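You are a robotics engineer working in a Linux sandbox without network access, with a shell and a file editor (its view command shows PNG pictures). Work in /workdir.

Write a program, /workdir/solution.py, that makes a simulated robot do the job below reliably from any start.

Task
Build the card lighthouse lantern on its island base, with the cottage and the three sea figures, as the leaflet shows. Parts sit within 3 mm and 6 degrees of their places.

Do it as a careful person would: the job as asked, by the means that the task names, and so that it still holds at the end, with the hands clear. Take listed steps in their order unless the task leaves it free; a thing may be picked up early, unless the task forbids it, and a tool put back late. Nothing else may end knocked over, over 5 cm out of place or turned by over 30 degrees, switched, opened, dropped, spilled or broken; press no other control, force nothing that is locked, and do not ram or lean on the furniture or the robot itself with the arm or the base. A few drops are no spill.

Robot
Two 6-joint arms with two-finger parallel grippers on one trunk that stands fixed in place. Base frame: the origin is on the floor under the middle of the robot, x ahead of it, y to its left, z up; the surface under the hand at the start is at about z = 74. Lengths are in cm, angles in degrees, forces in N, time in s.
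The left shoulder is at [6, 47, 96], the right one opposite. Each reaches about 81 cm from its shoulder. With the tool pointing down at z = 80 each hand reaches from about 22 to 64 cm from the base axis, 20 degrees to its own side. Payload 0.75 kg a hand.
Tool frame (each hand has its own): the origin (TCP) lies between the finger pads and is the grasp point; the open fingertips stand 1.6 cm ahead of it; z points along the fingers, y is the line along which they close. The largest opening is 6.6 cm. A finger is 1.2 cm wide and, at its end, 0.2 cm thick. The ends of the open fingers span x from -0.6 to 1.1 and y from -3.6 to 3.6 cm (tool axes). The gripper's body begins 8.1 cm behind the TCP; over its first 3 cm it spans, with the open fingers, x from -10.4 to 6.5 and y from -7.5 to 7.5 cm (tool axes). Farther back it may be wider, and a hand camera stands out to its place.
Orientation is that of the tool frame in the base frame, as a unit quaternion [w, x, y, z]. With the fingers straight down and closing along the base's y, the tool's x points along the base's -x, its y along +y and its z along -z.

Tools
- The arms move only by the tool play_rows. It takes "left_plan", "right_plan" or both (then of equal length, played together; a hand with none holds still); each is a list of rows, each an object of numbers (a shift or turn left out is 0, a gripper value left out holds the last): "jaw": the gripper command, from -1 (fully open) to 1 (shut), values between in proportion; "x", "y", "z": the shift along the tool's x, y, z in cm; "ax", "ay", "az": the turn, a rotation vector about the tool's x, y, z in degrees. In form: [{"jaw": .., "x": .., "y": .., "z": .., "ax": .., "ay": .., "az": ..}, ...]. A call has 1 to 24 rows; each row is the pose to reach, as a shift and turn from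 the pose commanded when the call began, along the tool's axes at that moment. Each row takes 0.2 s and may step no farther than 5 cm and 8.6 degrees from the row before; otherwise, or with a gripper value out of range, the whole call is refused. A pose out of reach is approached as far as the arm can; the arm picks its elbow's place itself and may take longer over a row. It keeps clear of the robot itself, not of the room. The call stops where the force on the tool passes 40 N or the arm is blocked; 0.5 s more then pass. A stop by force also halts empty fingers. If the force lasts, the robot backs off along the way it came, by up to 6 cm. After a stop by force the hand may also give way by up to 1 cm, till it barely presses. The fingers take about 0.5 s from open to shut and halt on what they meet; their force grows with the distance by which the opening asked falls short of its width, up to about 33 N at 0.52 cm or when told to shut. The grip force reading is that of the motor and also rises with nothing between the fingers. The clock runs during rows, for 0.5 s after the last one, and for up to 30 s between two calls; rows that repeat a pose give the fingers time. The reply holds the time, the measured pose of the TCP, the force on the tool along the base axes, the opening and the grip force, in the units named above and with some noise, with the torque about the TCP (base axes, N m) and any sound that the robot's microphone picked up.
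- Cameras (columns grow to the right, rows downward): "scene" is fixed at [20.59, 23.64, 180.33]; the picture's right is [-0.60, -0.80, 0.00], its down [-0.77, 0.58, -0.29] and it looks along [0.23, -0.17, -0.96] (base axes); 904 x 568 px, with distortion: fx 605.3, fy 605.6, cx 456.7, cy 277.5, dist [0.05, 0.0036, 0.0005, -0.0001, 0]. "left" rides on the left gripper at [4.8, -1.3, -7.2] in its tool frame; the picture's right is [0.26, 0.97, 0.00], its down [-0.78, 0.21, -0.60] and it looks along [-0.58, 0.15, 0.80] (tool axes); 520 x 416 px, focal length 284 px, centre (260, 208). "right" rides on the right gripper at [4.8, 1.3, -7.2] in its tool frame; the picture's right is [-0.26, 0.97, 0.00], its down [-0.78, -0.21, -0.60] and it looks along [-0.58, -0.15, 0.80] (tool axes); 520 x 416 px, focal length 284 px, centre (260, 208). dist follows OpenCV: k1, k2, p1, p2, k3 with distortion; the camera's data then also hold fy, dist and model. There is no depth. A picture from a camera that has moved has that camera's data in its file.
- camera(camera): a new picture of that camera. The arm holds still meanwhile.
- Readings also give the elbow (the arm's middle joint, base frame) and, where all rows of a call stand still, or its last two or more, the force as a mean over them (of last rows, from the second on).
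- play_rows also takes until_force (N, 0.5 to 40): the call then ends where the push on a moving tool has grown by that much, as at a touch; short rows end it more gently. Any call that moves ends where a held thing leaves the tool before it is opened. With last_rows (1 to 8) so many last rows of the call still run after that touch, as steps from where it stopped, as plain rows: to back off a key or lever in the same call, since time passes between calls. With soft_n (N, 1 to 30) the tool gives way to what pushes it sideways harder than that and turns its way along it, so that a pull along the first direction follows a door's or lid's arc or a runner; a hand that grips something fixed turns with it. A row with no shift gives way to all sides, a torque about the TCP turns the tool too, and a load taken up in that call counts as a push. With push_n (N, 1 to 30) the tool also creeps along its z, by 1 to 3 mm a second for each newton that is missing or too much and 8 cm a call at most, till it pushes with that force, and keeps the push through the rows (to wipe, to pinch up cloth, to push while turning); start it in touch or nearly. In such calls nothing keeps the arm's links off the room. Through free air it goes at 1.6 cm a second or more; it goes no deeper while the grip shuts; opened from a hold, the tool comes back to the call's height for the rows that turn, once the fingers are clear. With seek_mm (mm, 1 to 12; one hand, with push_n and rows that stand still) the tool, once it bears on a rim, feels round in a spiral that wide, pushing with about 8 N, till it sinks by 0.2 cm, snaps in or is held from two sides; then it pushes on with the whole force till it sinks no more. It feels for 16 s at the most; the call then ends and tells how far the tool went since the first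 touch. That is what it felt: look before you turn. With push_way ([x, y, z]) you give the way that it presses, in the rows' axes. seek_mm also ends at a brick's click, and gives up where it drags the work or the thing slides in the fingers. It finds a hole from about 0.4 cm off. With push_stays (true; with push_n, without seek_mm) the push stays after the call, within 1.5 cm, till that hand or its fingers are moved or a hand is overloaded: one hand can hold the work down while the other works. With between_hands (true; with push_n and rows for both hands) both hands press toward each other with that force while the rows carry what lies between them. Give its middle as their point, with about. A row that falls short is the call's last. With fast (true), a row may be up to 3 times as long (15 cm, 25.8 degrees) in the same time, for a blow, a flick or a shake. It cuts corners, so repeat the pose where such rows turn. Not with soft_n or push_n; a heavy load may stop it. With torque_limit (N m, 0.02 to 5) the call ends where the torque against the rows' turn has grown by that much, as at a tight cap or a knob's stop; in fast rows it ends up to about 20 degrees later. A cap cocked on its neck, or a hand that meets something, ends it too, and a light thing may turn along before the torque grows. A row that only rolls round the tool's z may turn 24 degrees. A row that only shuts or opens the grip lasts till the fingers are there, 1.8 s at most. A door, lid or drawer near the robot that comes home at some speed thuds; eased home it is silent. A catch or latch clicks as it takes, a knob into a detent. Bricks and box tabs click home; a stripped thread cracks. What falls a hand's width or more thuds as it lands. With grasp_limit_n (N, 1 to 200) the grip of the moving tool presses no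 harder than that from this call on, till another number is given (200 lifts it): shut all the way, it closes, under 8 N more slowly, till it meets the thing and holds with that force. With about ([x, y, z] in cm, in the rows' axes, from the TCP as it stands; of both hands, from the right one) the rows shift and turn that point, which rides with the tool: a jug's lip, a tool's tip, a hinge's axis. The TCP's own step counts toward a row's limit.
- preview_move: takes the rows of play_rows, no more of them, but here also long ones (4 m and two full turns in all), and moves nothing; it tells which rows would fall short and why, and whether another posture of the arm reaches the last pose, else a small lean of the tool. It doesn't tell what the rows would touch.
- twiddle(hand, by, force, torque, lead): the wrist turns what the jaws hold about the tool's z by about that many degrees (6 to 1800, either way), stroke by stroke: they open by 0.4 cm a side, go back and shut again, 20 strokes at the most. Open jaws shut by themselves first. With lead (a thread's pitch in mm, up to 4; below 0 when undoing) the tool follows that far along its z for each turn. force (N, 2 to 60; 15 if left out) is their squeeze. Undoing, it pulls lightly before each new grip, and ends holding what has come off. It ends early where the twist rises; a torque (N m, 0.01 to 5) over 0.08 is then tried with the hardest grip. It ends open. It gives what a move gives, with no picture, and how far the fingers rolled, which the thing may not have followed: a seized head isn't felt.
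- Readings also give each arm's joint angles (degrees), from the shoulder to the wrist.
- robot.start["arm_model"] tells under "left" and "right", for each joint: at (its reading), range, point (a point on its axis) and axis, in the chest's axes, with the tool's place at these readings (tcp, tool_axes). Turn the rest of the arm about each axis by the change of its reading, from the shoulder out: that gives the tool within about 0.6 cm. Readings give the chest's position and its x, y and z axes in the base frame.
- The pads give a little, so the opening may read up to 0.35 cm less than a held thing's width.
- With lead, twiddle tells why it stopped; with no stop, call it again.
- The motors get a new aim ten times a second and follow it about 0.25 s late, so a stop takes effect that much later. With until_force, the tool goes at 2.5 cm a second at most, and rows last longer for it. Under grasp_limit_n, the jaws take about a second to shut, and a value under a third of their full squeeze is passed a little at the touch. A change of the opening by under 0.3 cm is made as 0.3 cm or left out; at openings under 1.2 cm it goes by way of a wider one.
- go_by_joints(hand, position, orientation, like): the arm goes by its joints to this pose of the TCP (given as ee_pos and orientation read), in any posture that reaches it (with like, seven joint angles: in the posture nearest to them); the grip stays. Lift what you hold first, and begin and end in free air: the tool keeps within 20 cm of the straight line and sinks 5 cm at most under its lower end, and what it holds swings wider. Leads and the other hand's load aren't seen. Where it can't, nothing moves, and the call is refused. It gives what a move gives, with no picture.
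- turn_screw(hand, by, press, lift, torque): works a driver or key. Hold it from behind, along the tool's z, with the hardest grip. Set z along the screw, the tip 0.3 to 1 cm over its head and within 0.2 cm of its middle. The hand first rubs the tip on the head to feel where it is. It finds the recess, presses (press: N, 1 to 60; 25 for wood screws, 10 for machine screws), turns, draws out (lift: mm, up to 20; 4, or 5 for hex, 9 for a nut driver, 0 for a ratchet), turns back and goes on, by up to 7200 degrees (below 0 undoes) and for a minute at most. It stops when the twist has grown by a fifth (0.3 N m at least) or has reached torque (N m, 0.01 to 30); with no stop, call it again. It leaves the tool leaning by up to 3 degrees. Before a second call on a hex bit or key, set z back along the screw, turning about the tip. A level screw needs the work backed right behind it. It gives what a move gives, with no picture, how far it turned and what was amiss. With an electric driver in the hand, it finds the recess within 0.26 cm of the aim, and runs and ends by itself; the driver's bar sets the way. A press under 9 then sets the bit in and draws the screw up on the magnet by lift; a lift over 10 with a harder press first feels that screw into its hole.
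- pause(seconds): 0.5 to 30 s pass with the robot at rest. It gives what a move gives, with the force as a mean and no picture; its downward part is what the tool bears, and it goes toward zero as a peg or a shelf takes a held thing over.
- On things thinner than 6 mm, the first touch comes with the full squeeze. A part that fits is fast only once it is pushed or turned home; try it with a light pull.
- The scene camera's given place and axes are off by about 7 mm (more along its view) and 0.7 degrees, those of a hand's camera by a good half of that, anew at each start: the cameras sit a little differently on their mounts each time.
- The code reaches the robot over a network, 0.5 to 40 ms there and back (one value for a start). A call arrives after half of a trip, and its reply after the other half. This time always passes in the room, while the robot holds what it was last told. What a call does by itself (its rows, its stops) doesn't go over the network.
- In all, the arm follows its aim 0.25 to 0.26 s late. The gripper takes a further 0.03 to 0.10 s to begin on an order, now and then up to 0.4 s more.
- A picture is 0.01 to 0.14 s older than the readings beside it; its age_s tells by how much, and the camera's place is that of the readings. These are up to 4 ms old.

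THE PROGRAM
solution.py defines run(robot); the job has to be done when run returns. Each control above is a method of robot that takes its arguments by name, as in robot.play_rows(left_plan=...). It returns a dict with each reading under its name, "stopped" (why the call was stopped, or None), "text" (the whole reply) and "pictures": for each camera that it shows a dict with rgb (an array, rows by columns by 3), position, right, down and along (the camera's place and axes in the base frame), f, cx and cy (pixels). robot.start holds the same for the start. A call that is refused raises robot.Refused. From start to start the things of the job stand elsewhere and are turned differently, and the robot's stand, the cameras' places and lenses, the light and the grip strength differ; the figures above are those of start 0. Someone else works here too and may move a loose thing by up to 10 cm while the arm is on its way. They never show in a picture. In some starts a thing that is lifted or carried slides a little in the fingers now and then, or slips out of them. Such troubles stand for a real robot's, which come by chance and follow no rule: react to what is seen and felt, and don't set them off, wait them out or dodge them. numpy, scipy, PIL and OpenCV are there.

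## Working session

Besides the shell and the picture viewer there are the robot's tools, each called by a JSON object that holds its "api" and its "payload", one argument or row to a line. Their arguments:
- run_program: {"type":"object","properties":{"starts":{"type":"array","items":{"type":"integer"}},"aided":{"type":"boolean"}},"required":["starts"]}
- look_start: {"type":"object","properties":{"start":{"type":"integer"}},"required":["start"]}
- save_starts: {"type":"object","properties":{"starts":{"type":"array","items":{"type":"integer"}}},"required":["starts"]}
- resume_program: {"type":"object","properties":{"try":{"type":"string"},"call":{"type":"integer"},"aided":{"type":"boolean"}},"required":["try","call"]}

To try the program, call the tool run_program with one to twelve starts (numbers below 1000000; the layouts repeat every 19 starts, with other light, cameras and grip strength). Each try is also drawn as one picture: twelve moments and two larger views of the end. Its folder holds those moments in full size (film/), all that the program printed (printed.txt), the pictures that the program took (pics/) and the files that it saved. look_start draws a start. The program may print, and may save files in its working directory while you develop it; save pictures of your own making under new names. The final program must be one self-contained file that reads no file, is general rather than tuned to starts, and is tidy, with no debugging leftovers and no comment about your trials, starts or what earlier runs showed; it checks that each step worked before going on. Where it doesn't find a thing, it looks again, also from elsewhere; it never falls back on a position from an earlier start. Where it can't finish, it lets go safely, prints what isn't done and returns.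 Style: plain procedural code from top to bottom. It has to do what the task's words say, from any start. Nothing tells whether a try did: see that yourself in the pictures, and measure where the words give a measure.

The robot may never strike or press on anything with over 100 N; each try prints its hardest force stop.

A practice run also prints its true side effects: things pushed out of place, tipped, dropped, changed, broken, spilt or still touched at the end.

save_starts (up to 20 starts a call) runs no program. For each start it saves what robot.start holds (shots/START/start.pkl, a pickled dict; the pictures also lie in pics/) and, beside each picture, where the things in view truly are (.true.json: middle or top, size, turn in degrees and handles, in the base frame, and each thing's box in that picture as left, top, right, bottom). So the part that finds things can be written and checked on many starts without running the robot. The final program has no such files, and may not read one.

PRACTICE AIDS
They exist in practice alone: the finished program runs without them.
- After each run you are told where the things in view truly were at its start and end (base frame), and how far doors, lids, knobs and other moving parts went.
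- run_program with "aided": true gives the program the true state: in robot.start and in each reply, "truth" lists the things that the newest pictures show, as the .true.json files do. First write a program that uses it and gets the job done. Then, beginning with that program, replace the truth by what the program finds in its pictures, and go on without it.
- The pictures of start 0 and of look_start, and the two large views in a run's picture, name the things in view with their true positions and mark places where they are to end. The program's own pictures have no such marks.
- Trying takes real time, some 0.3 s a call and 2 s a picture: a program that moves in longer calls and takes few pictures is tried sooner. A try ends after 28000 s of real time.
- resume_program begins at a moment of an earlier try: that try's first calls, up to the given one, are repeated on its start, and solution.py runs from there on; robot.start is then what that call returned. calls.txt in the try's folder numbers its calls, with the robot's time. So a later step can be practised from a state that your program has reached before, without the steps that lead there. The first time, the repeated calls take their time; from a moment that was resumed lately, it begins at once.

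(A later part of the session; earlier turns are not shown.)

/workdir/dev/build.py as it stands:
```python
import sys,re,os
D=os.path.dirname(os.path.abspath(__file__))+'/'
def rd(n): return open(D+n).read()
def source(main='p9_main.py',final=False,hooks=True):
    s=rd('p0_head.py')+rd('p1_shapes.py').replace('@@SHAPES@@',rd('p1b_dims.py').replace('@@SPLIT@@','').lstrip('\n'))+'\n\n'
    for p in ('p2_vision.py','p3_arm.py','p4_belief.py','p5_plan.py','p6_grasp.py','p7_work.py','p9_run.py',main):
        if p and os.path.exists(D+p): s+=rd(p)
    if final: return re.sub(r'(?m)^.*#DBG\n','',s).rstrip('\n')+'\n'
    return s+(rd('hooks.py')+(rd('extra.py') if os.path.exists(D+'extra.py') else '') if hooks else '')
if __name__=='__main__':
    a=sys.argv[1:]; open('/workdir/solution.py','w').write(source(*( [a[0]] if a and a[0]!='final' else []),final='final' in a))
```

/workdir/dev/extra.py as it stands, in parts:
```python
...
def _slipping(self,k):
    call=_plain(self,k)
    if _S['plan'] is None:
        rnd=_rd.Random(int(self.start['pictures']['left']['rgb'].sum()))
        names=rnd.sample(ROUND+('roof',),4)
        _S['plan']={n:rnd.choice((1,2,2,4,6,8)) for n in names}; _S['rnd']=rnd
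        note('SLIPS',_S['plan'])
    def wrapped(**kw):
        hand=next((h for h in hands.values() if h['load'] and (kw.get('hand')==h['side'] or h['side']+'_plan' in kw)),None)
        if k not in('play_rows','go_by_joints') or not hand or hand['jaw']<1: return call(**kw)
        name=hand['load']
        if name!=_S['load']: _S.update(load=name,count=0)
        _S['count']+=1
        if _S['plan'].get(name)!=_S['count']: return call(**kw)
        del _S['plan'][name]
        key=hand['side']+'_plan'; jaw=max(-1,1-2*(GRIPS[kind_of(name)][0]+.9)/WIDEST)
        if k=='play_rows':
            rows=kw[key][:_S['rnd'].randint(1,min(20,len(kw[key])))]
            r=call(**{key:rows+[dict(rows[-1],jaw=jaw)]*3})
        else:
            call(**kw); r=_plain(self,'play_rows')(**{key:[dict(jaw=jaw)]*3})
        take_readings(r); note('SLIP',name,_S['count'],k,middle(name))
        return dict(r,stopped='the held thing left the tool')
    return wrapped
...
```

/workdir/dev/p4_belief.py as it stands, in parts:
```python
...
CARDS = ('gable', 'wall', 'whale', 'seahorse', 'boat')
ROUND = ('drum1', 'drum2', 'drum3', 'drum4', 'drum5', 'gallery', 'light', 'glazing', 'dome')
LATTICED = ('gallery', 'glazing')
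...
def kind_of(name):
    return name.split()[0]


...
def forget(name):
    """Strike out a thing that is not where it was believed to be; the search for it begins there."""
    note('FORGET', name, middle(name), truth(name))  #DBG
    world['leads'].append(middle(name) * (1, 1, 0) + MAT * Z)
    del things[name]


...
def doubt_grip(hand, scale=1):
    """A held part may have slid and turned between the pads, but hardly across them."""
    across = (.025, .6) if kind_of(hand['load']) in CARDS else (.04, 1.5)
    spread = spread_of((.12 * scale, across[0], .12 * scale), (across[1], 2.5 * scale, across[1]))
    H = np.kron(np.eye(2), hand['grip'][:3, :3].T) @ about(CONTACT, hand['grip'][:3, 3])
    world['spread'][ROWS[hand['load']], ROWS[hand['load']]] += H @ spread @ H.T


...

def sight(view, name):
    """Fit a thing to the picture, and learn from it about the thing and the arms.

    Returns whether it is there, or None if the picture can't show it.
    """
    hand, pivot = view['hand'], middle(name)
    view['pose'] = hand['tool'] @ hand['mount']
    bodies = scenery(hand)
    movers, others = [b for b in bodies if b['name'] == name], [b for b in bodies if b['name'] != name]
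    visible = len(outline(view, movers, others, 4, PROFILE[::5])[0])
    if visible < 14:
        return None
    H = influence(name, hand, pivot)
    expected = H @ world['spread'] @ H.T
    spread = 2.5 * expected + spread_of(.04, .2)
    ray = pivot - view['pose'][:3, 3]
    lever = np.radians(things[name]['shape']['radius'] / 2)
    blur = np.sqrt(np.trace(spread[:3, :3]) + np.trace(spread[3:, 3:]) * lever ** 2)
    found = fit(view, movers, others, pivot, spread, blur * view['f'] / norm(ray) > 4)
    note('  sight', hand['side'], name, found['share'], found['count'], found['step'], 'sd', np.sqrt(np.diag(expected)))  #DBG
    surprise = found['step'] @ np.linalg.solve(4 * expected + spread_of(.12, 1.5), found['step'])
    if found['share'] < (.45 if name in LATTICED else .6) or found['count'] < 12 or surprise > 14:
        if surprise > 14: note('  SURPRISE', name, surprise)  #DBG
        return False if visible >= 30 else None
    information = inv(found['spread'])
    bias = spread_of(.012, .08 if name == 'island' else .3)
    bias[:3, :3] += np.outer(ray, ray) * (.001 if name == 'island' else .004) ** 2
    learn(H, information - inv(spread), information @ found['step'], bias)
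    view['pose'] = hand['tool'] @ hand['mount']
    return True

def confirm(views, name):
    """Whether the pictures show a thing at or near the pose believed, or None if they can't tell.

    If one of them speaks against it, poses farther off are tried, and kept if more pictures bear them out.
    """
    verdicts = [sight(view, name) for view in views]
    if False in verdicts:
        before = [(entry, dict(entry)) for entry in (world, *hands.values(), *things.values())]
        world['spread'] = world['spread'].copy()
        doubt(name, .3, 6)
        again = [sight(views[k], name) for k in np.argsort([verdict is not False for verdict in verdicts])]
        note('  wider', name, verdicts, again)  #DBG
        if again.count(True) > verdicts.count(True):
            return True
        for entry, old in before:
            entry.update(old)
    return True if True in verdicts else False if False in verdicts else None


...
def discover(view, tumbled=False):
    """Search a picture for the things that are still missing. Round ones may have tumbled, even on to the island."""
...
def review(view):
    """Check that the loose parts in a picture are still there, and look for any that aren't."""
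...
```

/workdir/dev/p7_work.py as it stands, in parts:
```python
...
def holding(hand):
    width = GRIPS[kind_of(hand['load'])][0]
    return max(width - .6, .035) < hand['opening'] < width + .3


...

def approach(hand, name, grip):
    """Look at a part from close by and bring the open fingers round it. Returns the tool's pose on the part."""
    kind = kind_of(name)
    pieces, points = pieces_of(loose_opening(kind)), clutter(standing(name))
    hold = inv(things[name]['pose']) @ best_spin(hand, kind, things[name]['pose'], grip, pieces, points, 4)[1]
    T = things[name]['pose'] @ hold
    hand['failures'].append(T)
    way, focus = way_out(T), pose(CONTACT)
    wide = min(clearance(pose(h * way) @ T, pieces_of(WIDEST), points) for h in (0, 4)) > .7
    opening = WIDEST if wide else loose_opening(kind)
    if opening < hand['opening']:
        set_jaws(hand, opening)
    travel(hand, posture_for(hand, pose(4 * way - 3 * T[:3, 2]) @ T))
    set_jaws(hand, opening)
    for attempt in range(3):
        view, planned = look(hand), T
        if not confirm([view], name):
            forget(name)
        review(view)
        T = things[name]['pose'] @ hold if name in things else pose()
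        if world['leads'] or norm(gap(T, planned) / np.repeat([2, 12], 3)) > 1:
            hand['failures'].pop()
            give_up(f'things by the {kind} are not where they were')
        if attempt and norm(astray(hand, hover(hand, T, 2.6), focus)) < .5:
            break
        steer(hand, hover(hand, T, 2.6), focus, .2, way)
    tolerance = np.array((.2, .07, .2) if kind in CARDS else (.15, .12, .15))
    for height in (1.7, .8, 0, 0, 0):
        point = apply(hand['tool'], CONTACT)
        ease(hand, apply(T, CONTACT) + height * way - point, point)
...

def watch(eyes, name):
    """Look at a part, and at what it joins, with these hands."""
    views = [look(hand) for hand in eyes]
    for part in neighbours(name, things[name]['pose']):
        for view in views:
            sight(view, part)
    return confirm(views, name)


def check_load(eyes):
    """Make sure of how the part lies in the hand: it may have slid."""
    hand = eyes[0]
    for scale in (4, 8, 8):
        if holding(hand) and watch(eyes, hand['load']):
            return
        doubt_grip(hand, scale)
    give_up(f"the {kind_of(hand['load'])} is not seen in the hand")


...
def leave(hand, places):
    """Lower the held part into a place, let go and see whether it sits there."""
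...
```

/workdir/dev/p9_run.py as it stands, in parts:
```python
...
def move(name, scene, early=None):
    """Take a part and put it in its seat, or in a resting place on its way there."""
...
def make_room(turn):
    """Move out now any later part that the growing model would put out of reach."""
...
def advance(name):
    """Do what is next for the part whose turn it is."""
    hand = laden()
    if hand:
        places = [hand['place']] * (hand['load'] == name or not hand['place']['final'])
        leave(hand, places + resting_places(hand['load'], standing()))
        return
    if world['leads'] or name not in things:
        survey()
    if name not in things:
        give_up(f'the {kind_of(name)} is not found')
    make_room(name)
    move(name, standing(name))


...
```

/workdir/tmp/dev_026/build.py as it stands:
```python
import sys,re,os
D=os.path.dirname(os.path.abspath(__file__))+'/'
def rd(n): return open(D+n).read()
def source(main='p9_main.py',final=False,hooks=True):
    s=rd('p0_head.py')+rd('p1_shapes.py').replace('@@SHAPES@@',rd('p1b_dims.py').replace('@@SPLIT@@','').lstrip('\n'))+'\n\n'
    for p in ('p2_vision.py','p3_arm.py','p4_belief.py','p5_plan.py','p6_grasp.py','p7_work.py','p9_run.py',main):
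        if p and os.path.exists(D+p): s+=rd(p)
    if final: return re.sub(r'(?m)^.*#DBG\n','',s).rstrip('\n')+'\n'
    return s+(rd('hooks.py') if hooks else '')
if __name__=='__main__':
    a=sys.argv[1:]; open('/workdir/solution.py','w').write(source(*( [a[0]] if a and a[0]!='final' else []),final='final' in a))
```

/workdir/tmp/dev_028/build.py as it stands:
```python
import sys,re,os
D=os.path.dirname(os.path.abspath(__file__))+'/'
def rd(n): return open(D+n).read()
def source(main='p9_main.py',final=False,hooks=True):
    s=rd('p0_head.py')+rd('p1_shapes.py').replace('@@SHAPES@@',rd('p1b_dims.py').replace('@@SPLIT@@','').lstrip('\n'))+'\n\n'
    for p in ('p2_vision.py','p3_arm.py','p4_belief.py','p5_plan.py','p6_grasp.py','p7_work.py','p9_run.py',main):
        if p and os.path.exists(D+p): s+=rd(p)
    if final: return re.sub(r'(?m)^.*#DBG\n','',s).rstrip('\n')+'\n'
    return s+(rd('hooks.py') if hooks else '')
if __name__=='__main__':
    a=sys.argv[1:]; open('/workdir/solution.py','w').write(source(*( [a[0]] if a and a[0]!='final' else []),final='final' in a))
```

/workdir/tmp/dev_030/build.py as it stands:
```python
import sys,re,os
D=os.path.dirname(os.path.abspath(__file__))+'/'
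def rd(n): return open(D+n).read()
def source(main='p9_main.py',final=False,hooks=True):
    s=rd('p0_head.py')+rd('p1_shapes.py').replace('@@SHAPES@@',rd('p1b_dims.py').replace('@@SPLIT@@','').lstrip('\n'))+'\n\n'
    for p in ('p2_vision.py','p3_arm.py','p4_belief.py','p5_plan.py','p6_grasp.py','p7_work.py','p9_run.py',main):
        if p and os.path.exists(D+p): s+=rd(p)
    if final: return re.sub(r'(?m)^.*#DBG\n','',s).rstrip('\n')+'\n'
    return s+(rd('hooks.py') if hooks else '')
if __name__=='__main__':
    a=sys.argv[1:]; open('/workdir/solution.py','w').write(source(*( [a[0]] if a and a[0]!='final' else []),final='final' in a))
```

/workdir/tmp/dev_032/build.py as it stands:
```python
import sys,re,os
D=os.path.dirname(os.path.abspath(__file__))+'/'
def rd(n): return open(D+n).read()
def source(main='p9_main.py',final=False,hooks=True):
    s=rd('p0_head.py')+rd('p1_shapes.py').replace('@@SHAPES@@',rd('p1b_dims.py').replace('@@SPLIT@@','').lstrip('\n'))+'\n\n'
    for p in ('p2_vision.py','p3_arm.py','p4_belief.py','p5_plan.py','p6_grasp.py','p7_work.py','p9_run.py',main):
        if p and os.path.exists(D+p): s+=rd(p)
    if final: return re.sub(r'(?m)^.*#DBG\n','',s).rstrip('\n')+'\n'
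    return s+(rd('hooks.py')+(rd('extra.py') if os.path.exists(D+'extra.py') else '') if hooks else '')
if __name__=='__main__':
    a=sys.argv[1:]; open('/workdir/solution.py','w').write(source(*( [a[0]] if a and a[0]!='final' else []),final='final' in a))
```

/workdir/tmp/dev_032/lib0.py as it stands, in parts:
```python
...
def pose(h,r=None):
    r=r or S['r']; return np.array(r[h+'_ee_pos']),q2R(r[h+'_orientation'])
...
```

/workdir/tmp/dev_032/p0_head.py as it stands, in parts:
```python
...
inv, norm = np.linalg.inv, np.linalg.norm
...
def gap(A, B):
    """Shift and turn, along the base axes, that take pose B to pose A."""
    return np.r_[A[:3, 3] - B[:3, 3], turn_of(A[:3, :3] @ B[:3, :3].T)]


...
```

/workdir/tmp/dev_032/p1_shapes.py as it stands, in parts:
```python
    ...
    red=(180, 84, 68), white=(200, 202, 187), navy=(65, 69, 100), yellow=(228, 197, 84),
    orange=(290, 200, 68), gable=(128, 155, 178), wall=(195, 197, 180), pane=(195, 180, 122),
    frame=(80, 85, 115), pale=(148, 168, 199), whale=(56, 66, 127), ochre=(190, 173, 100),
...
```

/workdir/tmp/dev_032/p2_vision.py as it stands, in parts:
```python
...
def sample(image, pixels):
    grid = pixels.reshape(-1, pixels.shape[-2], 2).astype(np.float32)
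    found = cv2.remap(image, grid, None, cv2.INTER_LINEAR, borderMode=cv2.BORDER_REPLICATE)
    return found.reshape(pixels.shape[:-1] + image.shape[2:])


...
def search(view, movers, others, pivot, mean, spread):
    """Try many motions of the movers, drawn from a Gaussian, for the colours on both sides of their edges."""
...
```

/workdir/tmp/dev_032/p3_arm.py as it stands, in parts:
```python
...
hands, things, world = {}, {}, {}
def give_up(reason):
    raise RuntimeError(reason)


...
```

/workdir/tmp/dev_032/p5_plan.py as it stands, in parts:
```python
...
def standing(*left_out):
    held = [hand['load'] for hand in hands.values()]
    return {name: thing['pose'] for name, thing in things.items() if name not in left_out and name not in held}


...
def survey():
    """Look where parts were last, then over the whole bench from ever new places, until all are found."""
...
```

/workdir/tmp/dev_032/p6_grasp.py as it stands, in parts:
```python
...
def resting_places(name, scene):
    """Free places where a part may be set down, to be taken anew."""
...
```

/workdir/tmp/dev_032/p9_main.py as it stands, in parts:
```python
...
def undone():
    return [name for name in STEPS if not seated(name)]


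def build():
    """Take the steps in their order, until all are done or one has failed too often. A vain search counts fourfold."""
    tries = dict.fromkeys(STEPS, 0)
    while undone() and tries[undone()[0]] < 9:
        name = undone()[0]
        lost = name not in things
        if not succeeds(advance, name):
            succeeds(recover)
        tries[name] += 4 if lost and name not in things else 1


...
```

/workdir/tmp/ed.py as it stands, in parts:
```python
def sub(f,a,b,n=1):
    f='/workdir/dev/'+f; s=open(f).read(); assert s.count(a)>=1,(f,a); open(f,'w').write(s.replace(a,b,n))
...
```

```bash
cd /workdir/dev; export OMP_NUM_THREADS=1; cat > ../tmp/e41.py <<'E'
from ed import *
sub('p1_shapes.py','orange=(290, 200, 68)','orange=(255, 162, 60)')
sub('p4_belief.py','''def sight(view, name):
    """Fit a thing to the picture, and learn from it about the thing and the arms.

    Returns whether it is there, or None if the picture can't show it.
    """
''','''def sight(view, name, faint=False):
    """Fit a thing to the picture, and learn from it about the thing and the arms.

    Returns whether it is there, or None if the picture can't show it. A faint thing has lost edges to glare or shade.
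    """
''')
sub('p4_belief.py',"""    if found['share'] < (.45 if name in LATTICED else .6) or""","""    if found['share'] < (.38 if faint else .45 if name in LATTICED else .6) or""")
sub('p6_grasp.py' if 'def approach' in open('p6_grasp.py').read() else 'p7_work.py','''        if not confirm([view], name):
            forget(name)
        review(view)
        T = things[name]['pose'] @ hold if name in things else pose()
        if world['leads'] or norm(gap(T, planned) / np.repeat([2, 12], 3)) > 1:
''','''        if not (confirm([view], name) or sight(view, name, faint=True)):
            forget(name)
            discover(view)
            give_up(f'the {kind} is not where it was')
        review(view)
        T = things[name]['pose'] @ hold if name in things else pose()
        if world['leads'] or norm(gap(T, planned) / np.repeat([2, 12], 3)) > 1:
''')
sub('p9_run.py','''        leave(hand, places + resting_places(hand['load'], standing()))
        return
    if world['leads'] or name not in things:
        survey()
    if name not in things:
        give_up(f'the {kind_of(name)} is not found')
    make_room(name)
    move(name, standing(name))
''','''        leave(hand, places + resting_places(hand['load'], standing()))
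    elif world['leads'] or name not in things:
        survey()
        if name not in things:
            give_up(f'the {kind_of(name)} is not found')
    else:
        make_room(name)
        move(name, standing(name))
''')
sub('p9_run.py',"tries[undone()[0]] < 9:","tries[undone()[0]] < 12:")
E
PYTHONPATH=../tmp python ../tmp/e41.py; cd ..; python dev/build.py; python tmp/undef.py
cat > tmp/marg.py <<'E'
import re,glob
from collections import defaultdict
out=defaultdict(list)
for f in sorted(glob.glob('runs/029*/log.txt')+glob.glob('runs/03*/log.txt')):
    L=open(f).read().split('\n'); best={}
    for l in L:
        m=re.search(r'sight \w+ (\w+(?: [ab])?) ([\d.]+) (\d+)',l)
        if m: best.setdefault(m[1],[]).append(float(m[2]) if int(m[3])>=12 else 0)
        m=re.search(r'^\S+\s+(seen|left) (\w+(?: [ab])?) ',l)
        if m and m[2] in best:
            out[m[1],m[2].split()[0]].append((max(best[m[2]][-2:]),f[5:-8].replace('_start','_')))
for k in sorted(out): print(k,len(out[k]),sorted(out[k])[:4])
E
python tmp/marg.py
```

```text
unused _os
('left', 'boat') 31 [(0.81, '032_164'), (0.82, '029_50'), (0.87, '030_69'), (0.91, '029_56')]
('left', 'dome') 93 [(0.76, '029_49'), (0.76, '029_49'), (0.79, '029_61'), (0.79, '029_61')]
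('left', 'drum1') 36 [(0.83, '032_171'), (0.83, '033_156'), (0.83, '033_157'), (0.85, '030_64')]
('left', 'drum2') 45 [(0.07, '033_159'), (0.12, '033_159'), (0.16, '033_159'), (0.19, '033_159')]
('left', 'drum3') 35 [(0.79, '032_160'), (0.8, '032_155'), (0.81, '029_41'), (0.81, '029_48')]
('left', 'drum4') 35 [(0.78, '029_40'), (0.78, '032_161'), (0.79, '029_44'), (0.81, '032_164')]
('left', 'drum5') 35 [(0.78, '032_165'), (0.78, '033_154'), (0.79, '030_73'), (0.8, '032_164')]
('left', 'gable') 94 [(0.7, '029_44'), (0.76, '029_61'), (0.77, '029_50'), (0.78, '032_164')]
('left', 'gallery') 35 [(0.71, '029_61'), (0.74, '030_75'), (0.75, '029_56'), (0.75, '033_158')]
('left', 'glazing') 31 [(0.73, '029_49'), (0.73, '032_171'), (0.77, '029_40'), (0.77, '030_64')]
('left', 'light') 37 [(0.87, '029_50'), (0.88, '030_73'), (0.89, '029_49'), (0.89, '029_52')]
('left', 'roof') 103 [(0.71, '030_69'), (0.71, '030_69'), (0.72, '029_50'), (0.72, '029_50')]
('left', 'seahorse') 31 [(0.87, '033_158'), (0.88, '029_50'), (0.89, '030_69'), (0.91, '029_44')]
('left', 'wall') 94 [(0.39, '030_57'), (0.64, '029_52'), (0.7, '030_57'), (0.71, '032_152')]
('left', 'whale') 33 [(0.89, '029_52'), (0.91, '030_73'), (0.94, '032_160'), (0.95, '033_158')]
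('seen', 'boat') 66 [(0.79, '029_50'), (0.84, '029_40'), (0.84, '029_44'), (0.85, '029_50')]
('seen', 'dome') 61 [(0.6, '029_61'), (0.65, '029_48'), (0.65, '030_73'), (0.68, '029_40')]
('seen', 'drum1') 72 [(0.73, '029_50'), (0.77, '032_164'), (0.8, '029_48'), (0.81, '029_52')]
('seen', 'drum2') 75 [(0.78, '029_50'), (0.8, '033_156'), (0.81, '030_62'), (0.81, '033_156')]
('seen', 'drum3') 69 [(0.81, '032_164'), (0.84, '033_156'), (0.85, '029_50'), (0.85, '029_50')]
('seen', 'drum4') 70 [(0.74, '032_164'), (0.79, '032_160'), (0.79, '032_164'), (0.79, '033_153')]
('seen', 'drum5') 69 [(0.69, '029_50'), (0.7, '029_50'), (0.71, '029_48'), (0.77, '029_48')]
('seen', 'gable') 195 [(0.85, '029_40'), (0.85, '031_65'), (0.86, '033_158'), (0.87, '029_40')]
('seen', 'gallery') 73 [(0.52, '029_50'), (0.56, '029_50'), (0.58, '030_69'), (0.58, '032_164')]
('seen', 'glazing') 61 [(0.57, '029_61'), (0.59, '029_61'), (0.59, '030_64'), (0.6, '029_52')]
('seen', 'light') 80 [(0.7, '029_40'), (0.73, '029_40'), (0.73, '033_157'), (0.73, '033_158')]
('seen', 'roof') 102 [(0.65, '029_61'), (0.68, '029_44'), (0.68, '033_158'), (0.71, '029_44')]
('seen', 'seahorse') 62 [(0.86, '029_48'), (0.86, '030_73'), (0.88, '029_48'), (0.88, '029_52')]
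('seen', 'wall') 187 [(0.71, '033_158'), (0.75, '029_56'), (0.76, '029_44'), (0.76, '029_50')]
('seen', 'whale') 69 [(0.78, '032_160'), (0.85, '032_155'), (0.86, '033_156'), (0.86, '033_158')]Traceback (most recent call last):
  File "/workdir/dev/../tmp/e41.py", line 45, in <module>
    sub('p9_run.py',"tries[undone()[0]] < 9:","tries[undone()[0]] < 12:")
    ~~~^^^^^^^^^^^^^^^^^^^^^^^^^^^^^^^^^^^^^^^^^^^^^^^^^^^^^^^^^^^^^^^^^^
  File "/workdir/tmp/ed.py", line 2, in sub
    f='/workdir/dev/'+f; s=open(f).read(); assert s.count(a)>=1,(f,a); open(f,'w').write(s.replace(a,b,n))
                                                  ^^^^^^^^^^^^^
AssertionError: ('/workdir/dev/p9_run.py', 'tries[undone()[0]] < 9:')
```

```bash
cd /workdir/dev; export OMP_NUM_THREADS=1; cat > ../tmp/e42.py <<'E'
from ed import *
sub('p9_main.py',"tries[undone()[0]] < 9:","tries[undone()[0]] < 12:")
sub('p4_belief.py','def confirm(views, name):','def confirm(views, name, faint=False):')
sub('p4_belief.py','    verdicts = [sight(view, name) for view in views]','    verdicts = [sight(view, name, faint) for view in views]')
sub('p7_work.py','def watch(eyes, name):','def watch(eyes, name, faint=False):')
sub('p7_work.py','''            sight(view, part)
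    return confirm(views, name)''','''            sight(view, part)
    return confirm(views, name, faint)''')
sub('p7_work.py','''    for scale in (4, 8, 8):
        if holding(hand) and watch(eyes, hand['load']):
            return
        doubt_grip(hand, scale)
''','''    for attempt, scale in enumerate((4, 8, 8)):
        if holding(hand) and watch(eyes, hand['load'], faint=attempt == 2):
            return
        doubt_grip(hand, scale)
''')
E
PYTHONPATH=../tmp python ../tmp/e42.py; cd ..; python dev/build.py; python tmp/undef.py; grep -n "tries\[" solution.py; awk '/SLIP drum2/{f=1} f' runs/033_start159/log.txt | grep -v -E "travel|steer|ease|sight (left|right) island|^(left|right|chest)|descent" | grep -E "drum2|TROUBLE|PLAN|FORGET" | head -70 | cut -c1-150
```

```text
unused _os
500:        turns = Rotation.from_rotvec(np.radians(tries[:, 3:])).as_matrix()
501:        at = project(view, (points - pivot) @ turns.transpose(0, 2, 1) + pivot + tries[:, None, :3])[0]
508:        elite = tries[np.argsort(-score)[:25]]
2133:    while undone() and tries[undone()[0]] < 12:
2138:        tries[name] += 4 if lost and name not in things else 1
315|504|862 SLIP drum2 6 go_by_joints [54.68 4.25 82.76]
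315|504|862 TROUBLE the left hand was stopped: the held thing left the tool
321|510|868   sight left drum2 0.15 31 [-0.06 -0.40 0.06 1.33 0.69 0.07] sd [0.17 0.17 0.15 3.00 3.00 3.00]
321|510|868   sight right drum2 0.20 32 [-0.05 0.24 0.15 -0.69 3.42 -0.40] sd [0.17 0.17 0.15 3.00 3.00 3.00]
321|510|868   sight left drum2 0.16 27 [-0.29 0.08 0.06 -16.96 -10.14 -3.86] sd [0.38 0.38 0.34 6.71 6.71 6.71]
321|510|869   sight right drum2 0.16 28 [-0.29 0.32 -0.11 -5.78 0.56 -0.37] sd [0.38 0.38 0.34 6.71 6.71 6.71]
321|510|869   wider drum2 [False, False] [False, False]
321|510|869   left drum2 False [0.00 0.00 -0.00] 0.00 -0.97 ([62.9, 10.9, 76.5], 136.0, 180)
323|513|873   sight left drum2 0.19 38 [0.14 -0.30 0.15 -3.62 4.23 0.23] sd [0.17 0.17 0.15 3.00 3.00 3.00]
323|513|874   sight left drum2 0.20 40 [-0.45 0.56 0.46 -7.37 -23.84 -1.28] sd [0.38 0.38 0.34 6.71 6.71 6.71]
323|513|874   wider drum2 [False] [False]
323|513|874   left drum2 False [-0.00 -0.00 -0.00] 0.01 -0.97 ([62.9, 10.9, 76.5], 136.0, 180)
326|519|880   sight right drum2 0.26 49 [0.42 -0.06 0.28 0.73 3.22 0.06] sd [0.17 0.17 0.15 3.00 3.00 3.00]
326|519|880   sight right drum2 0.23 35 [0.30 1.00 0.37 -13.28 10.04 -2.10] sd [0.38 0.38 0.34 6.71 6.71 6.71]
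326|519|880   wider drum2 [False] [False]
326|519|880   left drum2 False [-0.00 -0.00 -0.00] 0.02 -0.97 ([62.9, 10.9, 76.5], 136.0, 180)
326|519|880 FORGET drum2 [54.27 3.77 80.67] ([62.9, 10.9, 76.5], 136.0, 180)
326|519|880 TROUBLE the drum2 is not where it was put
331|528|891   identify [63.35 10.55 75.60] False drum2 0.23 0.17
331|528|904   identify [60.75 11.75 76.70] True drum2 0.64 0.45
331|528|904   sight left drum2 0.67 96 [0.01 -0.01 -0.01 0.02 -0.07 0.33] sd [0.37 0.37 0.35 4.00 4.00 4.00]
331|528|914 PLAN drum2 5.25 left 135.00 False [39.16 3.00 77.70]
334|549|926   sight left drum2 0.75 160 [0.04 -0.04 -0.05 0.25 0.13 -0.36] sd [0.09 0.07 0.09 0.78 0.76 3.16]
334|549|926   sight left drum2 0.77 178 [0.01 -0.01 -0.01 0.06 0.03 -0.18] sd [0.03 0.04 0.03 0.35 0.35 1.78]
341|558|932   sight left drum2 0.68 156 [0.02 -0.01 -0.00 0.17 0.12 -0.49] sd [0.03 0.04 0.04 0.28 0.29 1.36]
341|558|933   sight left drum2 0.70 166 [0.01 -0.00 -0.00 0.09 0.07 -0.39] sd [0.02 0.03 0.02 0.22 0.23 1.13]
347|565|951   gripped drum2 5.26
356|581|977   sight left drum2 0.95 190 [0.15 0.17 0.06 0.14 0.07 0.41] sd [0.13 0.13 0.17 2.93 2.93 2.14]
356|581|977   sight right drum2 0.91 157 [0.02 0.03 -0.01 0.62 0.32 -0.32] sd [0.05 0.06 0.06 1.09 1.12 0.36]
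356|581|977   seen drum2 [0.66 -0.76 -2.58] [-0.84 -0.21 -0.19] ([38.6, 2.2, 80.7], -45.0, 90)
364|590|988   sight left drum2 0.90 185 [-0.01 0.01 -0.01 0.14 0.24 0.07] sd [0.01 0.01 0.03 0.99 1.00 0.30]
364|590|989   sight right drum2 0.97 164 [0.01 -0.01 0.02 0.51 0.11 -0.16] sd [0.03 0.05 0.04 0.92 0.93 0.25]
364|590|989   seen drum2 [0.03 -0.02 0.11] [-0.30 -0.25 -0.02] ([38.6, 1.9, 78.0], -43.0, 90)
365|591|990   dipped drum2 [-0.05 0.04 0.03]
367|591|993   sight left drum2 0.90 200 [0.00 -0.00 -0.00 -0.02 0.11 0.05] sd [0.01 0.01 0.02 0.85 0.86 0.21]
367|591|993   sight right drum2 0.99 168 [0.01 -0.01 -0.01 0.26 -0.15 -0.23] sd [0.03 0.05 0.03 0.81 0.82 0.21]
367|591|993   in drum2 [-0.05 0.05 0.03] [-38.20 57.32 62.22 -49.10 71.98 -60.33] ([38.6, 2.0, 77.7], -44.0, 90)
372|596|1003   sight left drum2 0.04 8 [0.22 0.22 0.03 -2.73 2.74 -0.08] sd [0.16 0.16 0.17 3.00 3.00 3.00]
372|596|1003   sight right drum2 0.14 21 [-0.58 -0.15 -0.85 10.20 -10.13 -5.32] sd [0.16 0.16 0.17 3.00 3.00 3.00]
372|596|1003   sight left drum2 0.06 10 [0.25 -0.01 0.20 -6.19 5.53 4.46] sd [0.36 0.36 0.39 6.71 6.71 6.71]
372|596|1004   sight right drum2 0.12 20 [-0.60 -0.10 -0.92 11.02 -10.05 -7.00] sd [0.36 0.36 0.38 6.71 6.71 6.71]
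372|596|1004   wider drum2 [False, False] [False, False]
372|596|1004   left drum2 False [-3.03 -14.84 -1.35] 90.00 0.44 ([35.6, -0.5, 76.5], -124.0, 180)
375|606|1011   sight left drum2 0.05 8 [0.11 0.08 0.06 -1.26 1.18 -0.04] sd [0.16 0.16 0.17 3.00 3.00 3.00]
375|606|1011   sight left drum2 0.07 13 [-0.07 0.07 0.08 -1.86 1.84 -3.39] sd [0.36 0.36 0.39 6.71 6.71 6.71]
375|606|1011   wider drum2 [False] [False]
375|606|1011   left drum2 False [-3.03 -14.84 -1.35] 90.00 0.44 ([35.6, -0.5, 76.5], -124.0, 180)
378|612|1017   sight right drum2 0.19 30 [-0.43 -0.19 -0.69 7.94 -8.05 -1.97] sd [0.16 0.16 0.17 3.00 3.00 3.00]
378|612|1018   sight right drum2 0.18 30 [-0.47 0.01 -0.75 7.58 -9.97 0.23] sd [0.36 0.36 0.39 6.71 6.71 6.71]
378|612|1018   wider drum2 [False] [False]
378|612|1018   left drum2 False [-3.03 -14.84 -1.35] 90.00 0.44 ([35.6, -0.5, 76.5], -124.0, 180)
378|612|1018 FORGET drum2 [38.03 1.87 77.70] ([35.6, -0.5, 76.5], -124.0, 180)
378|612|1018 TROUBLE the drum2 is not where it was put
381|618|1027   identify [35.45 -1.00 75.60] False drum2 0.51 0.36
381|618|1028   identify [34.00 1.50 76.70] False drum2 0.46 0.14
381|618|1030   identify [51.75 -20.50 76.70] False drum2 0.30 0.29
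381|618|1035   identify [36.50 -4.00 76.70] False drum2 0.50 0.27
383|624|1042   identify [35.15 -1.45 75.60] False drum2 0.52 0.38
383|624|1043   identify [34.75 1.75 76.70] False drum2 0.50 0.35
383|624|1043   identify [26.50 -27.75 76.70] False drum2 0.01 0.00
383|624|1044   identify [35.00 -5.25 76.70] False drum2 0.54 0.35
383|624|1046   identify [38.25 -0.25 76.70] False drum2 0.46 0.34
383|624|1062   identify [34.75 1.75 76.70] True drum2 0.84 0.51
383|624|1062   sight left drum2 0.88 190 [0.00 0.00 0.00 -0.00 -0.02 0.44] sd [0.37 0.37 0.35 4.00 4.00 4.00]
383|624|1068   identify [26.50 -27.75 76.70] True drum2 0.34 0.33
383|624|1091   identify [38.25 -0.25 76.70] True drum2 0.82 0.56
383|624|1099 PLAN drum2 4.72 right 135.00 False [36.67 -7.00 77.70]
387|661|1121   sight right drum2 0.89 210 [0.07 -0.04 0.01 0.31 0.02 -0.78] sd [0.05 0.10 0.08 0.63 0.68 2.75]
387|661|1121   sight right drum2 0.89 210 [0.04 -0.02 -0.02 0.07 0.00 -0.12] sd [0.03 0.02 0.03 0.32 0.33 1.58]
391|666|1126   sight right drum2 0.89 213 [0.08 -0.00 -0.03 0.06 -0.07 -0.45] sd [0.03 0.03 0.03 0.26 0.26 1.21]
```

```bash
cd /workdir; python - <<'E'
s=open('dev/extra.py').read()
s=s.replace("names=rnd.sample(ROUND+('roof',),4)","names=rnd.sample(ROUND+('roof','light','dome','gallery'),3)+rnd.sample(CARDS[2:],1)")
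open('dev/extra.py','w').write(s)
E
python dev/build.py; python tmp/undef.py; cp dev/extra.py tmp/extra_slips.py
```

```text
unused _os
```

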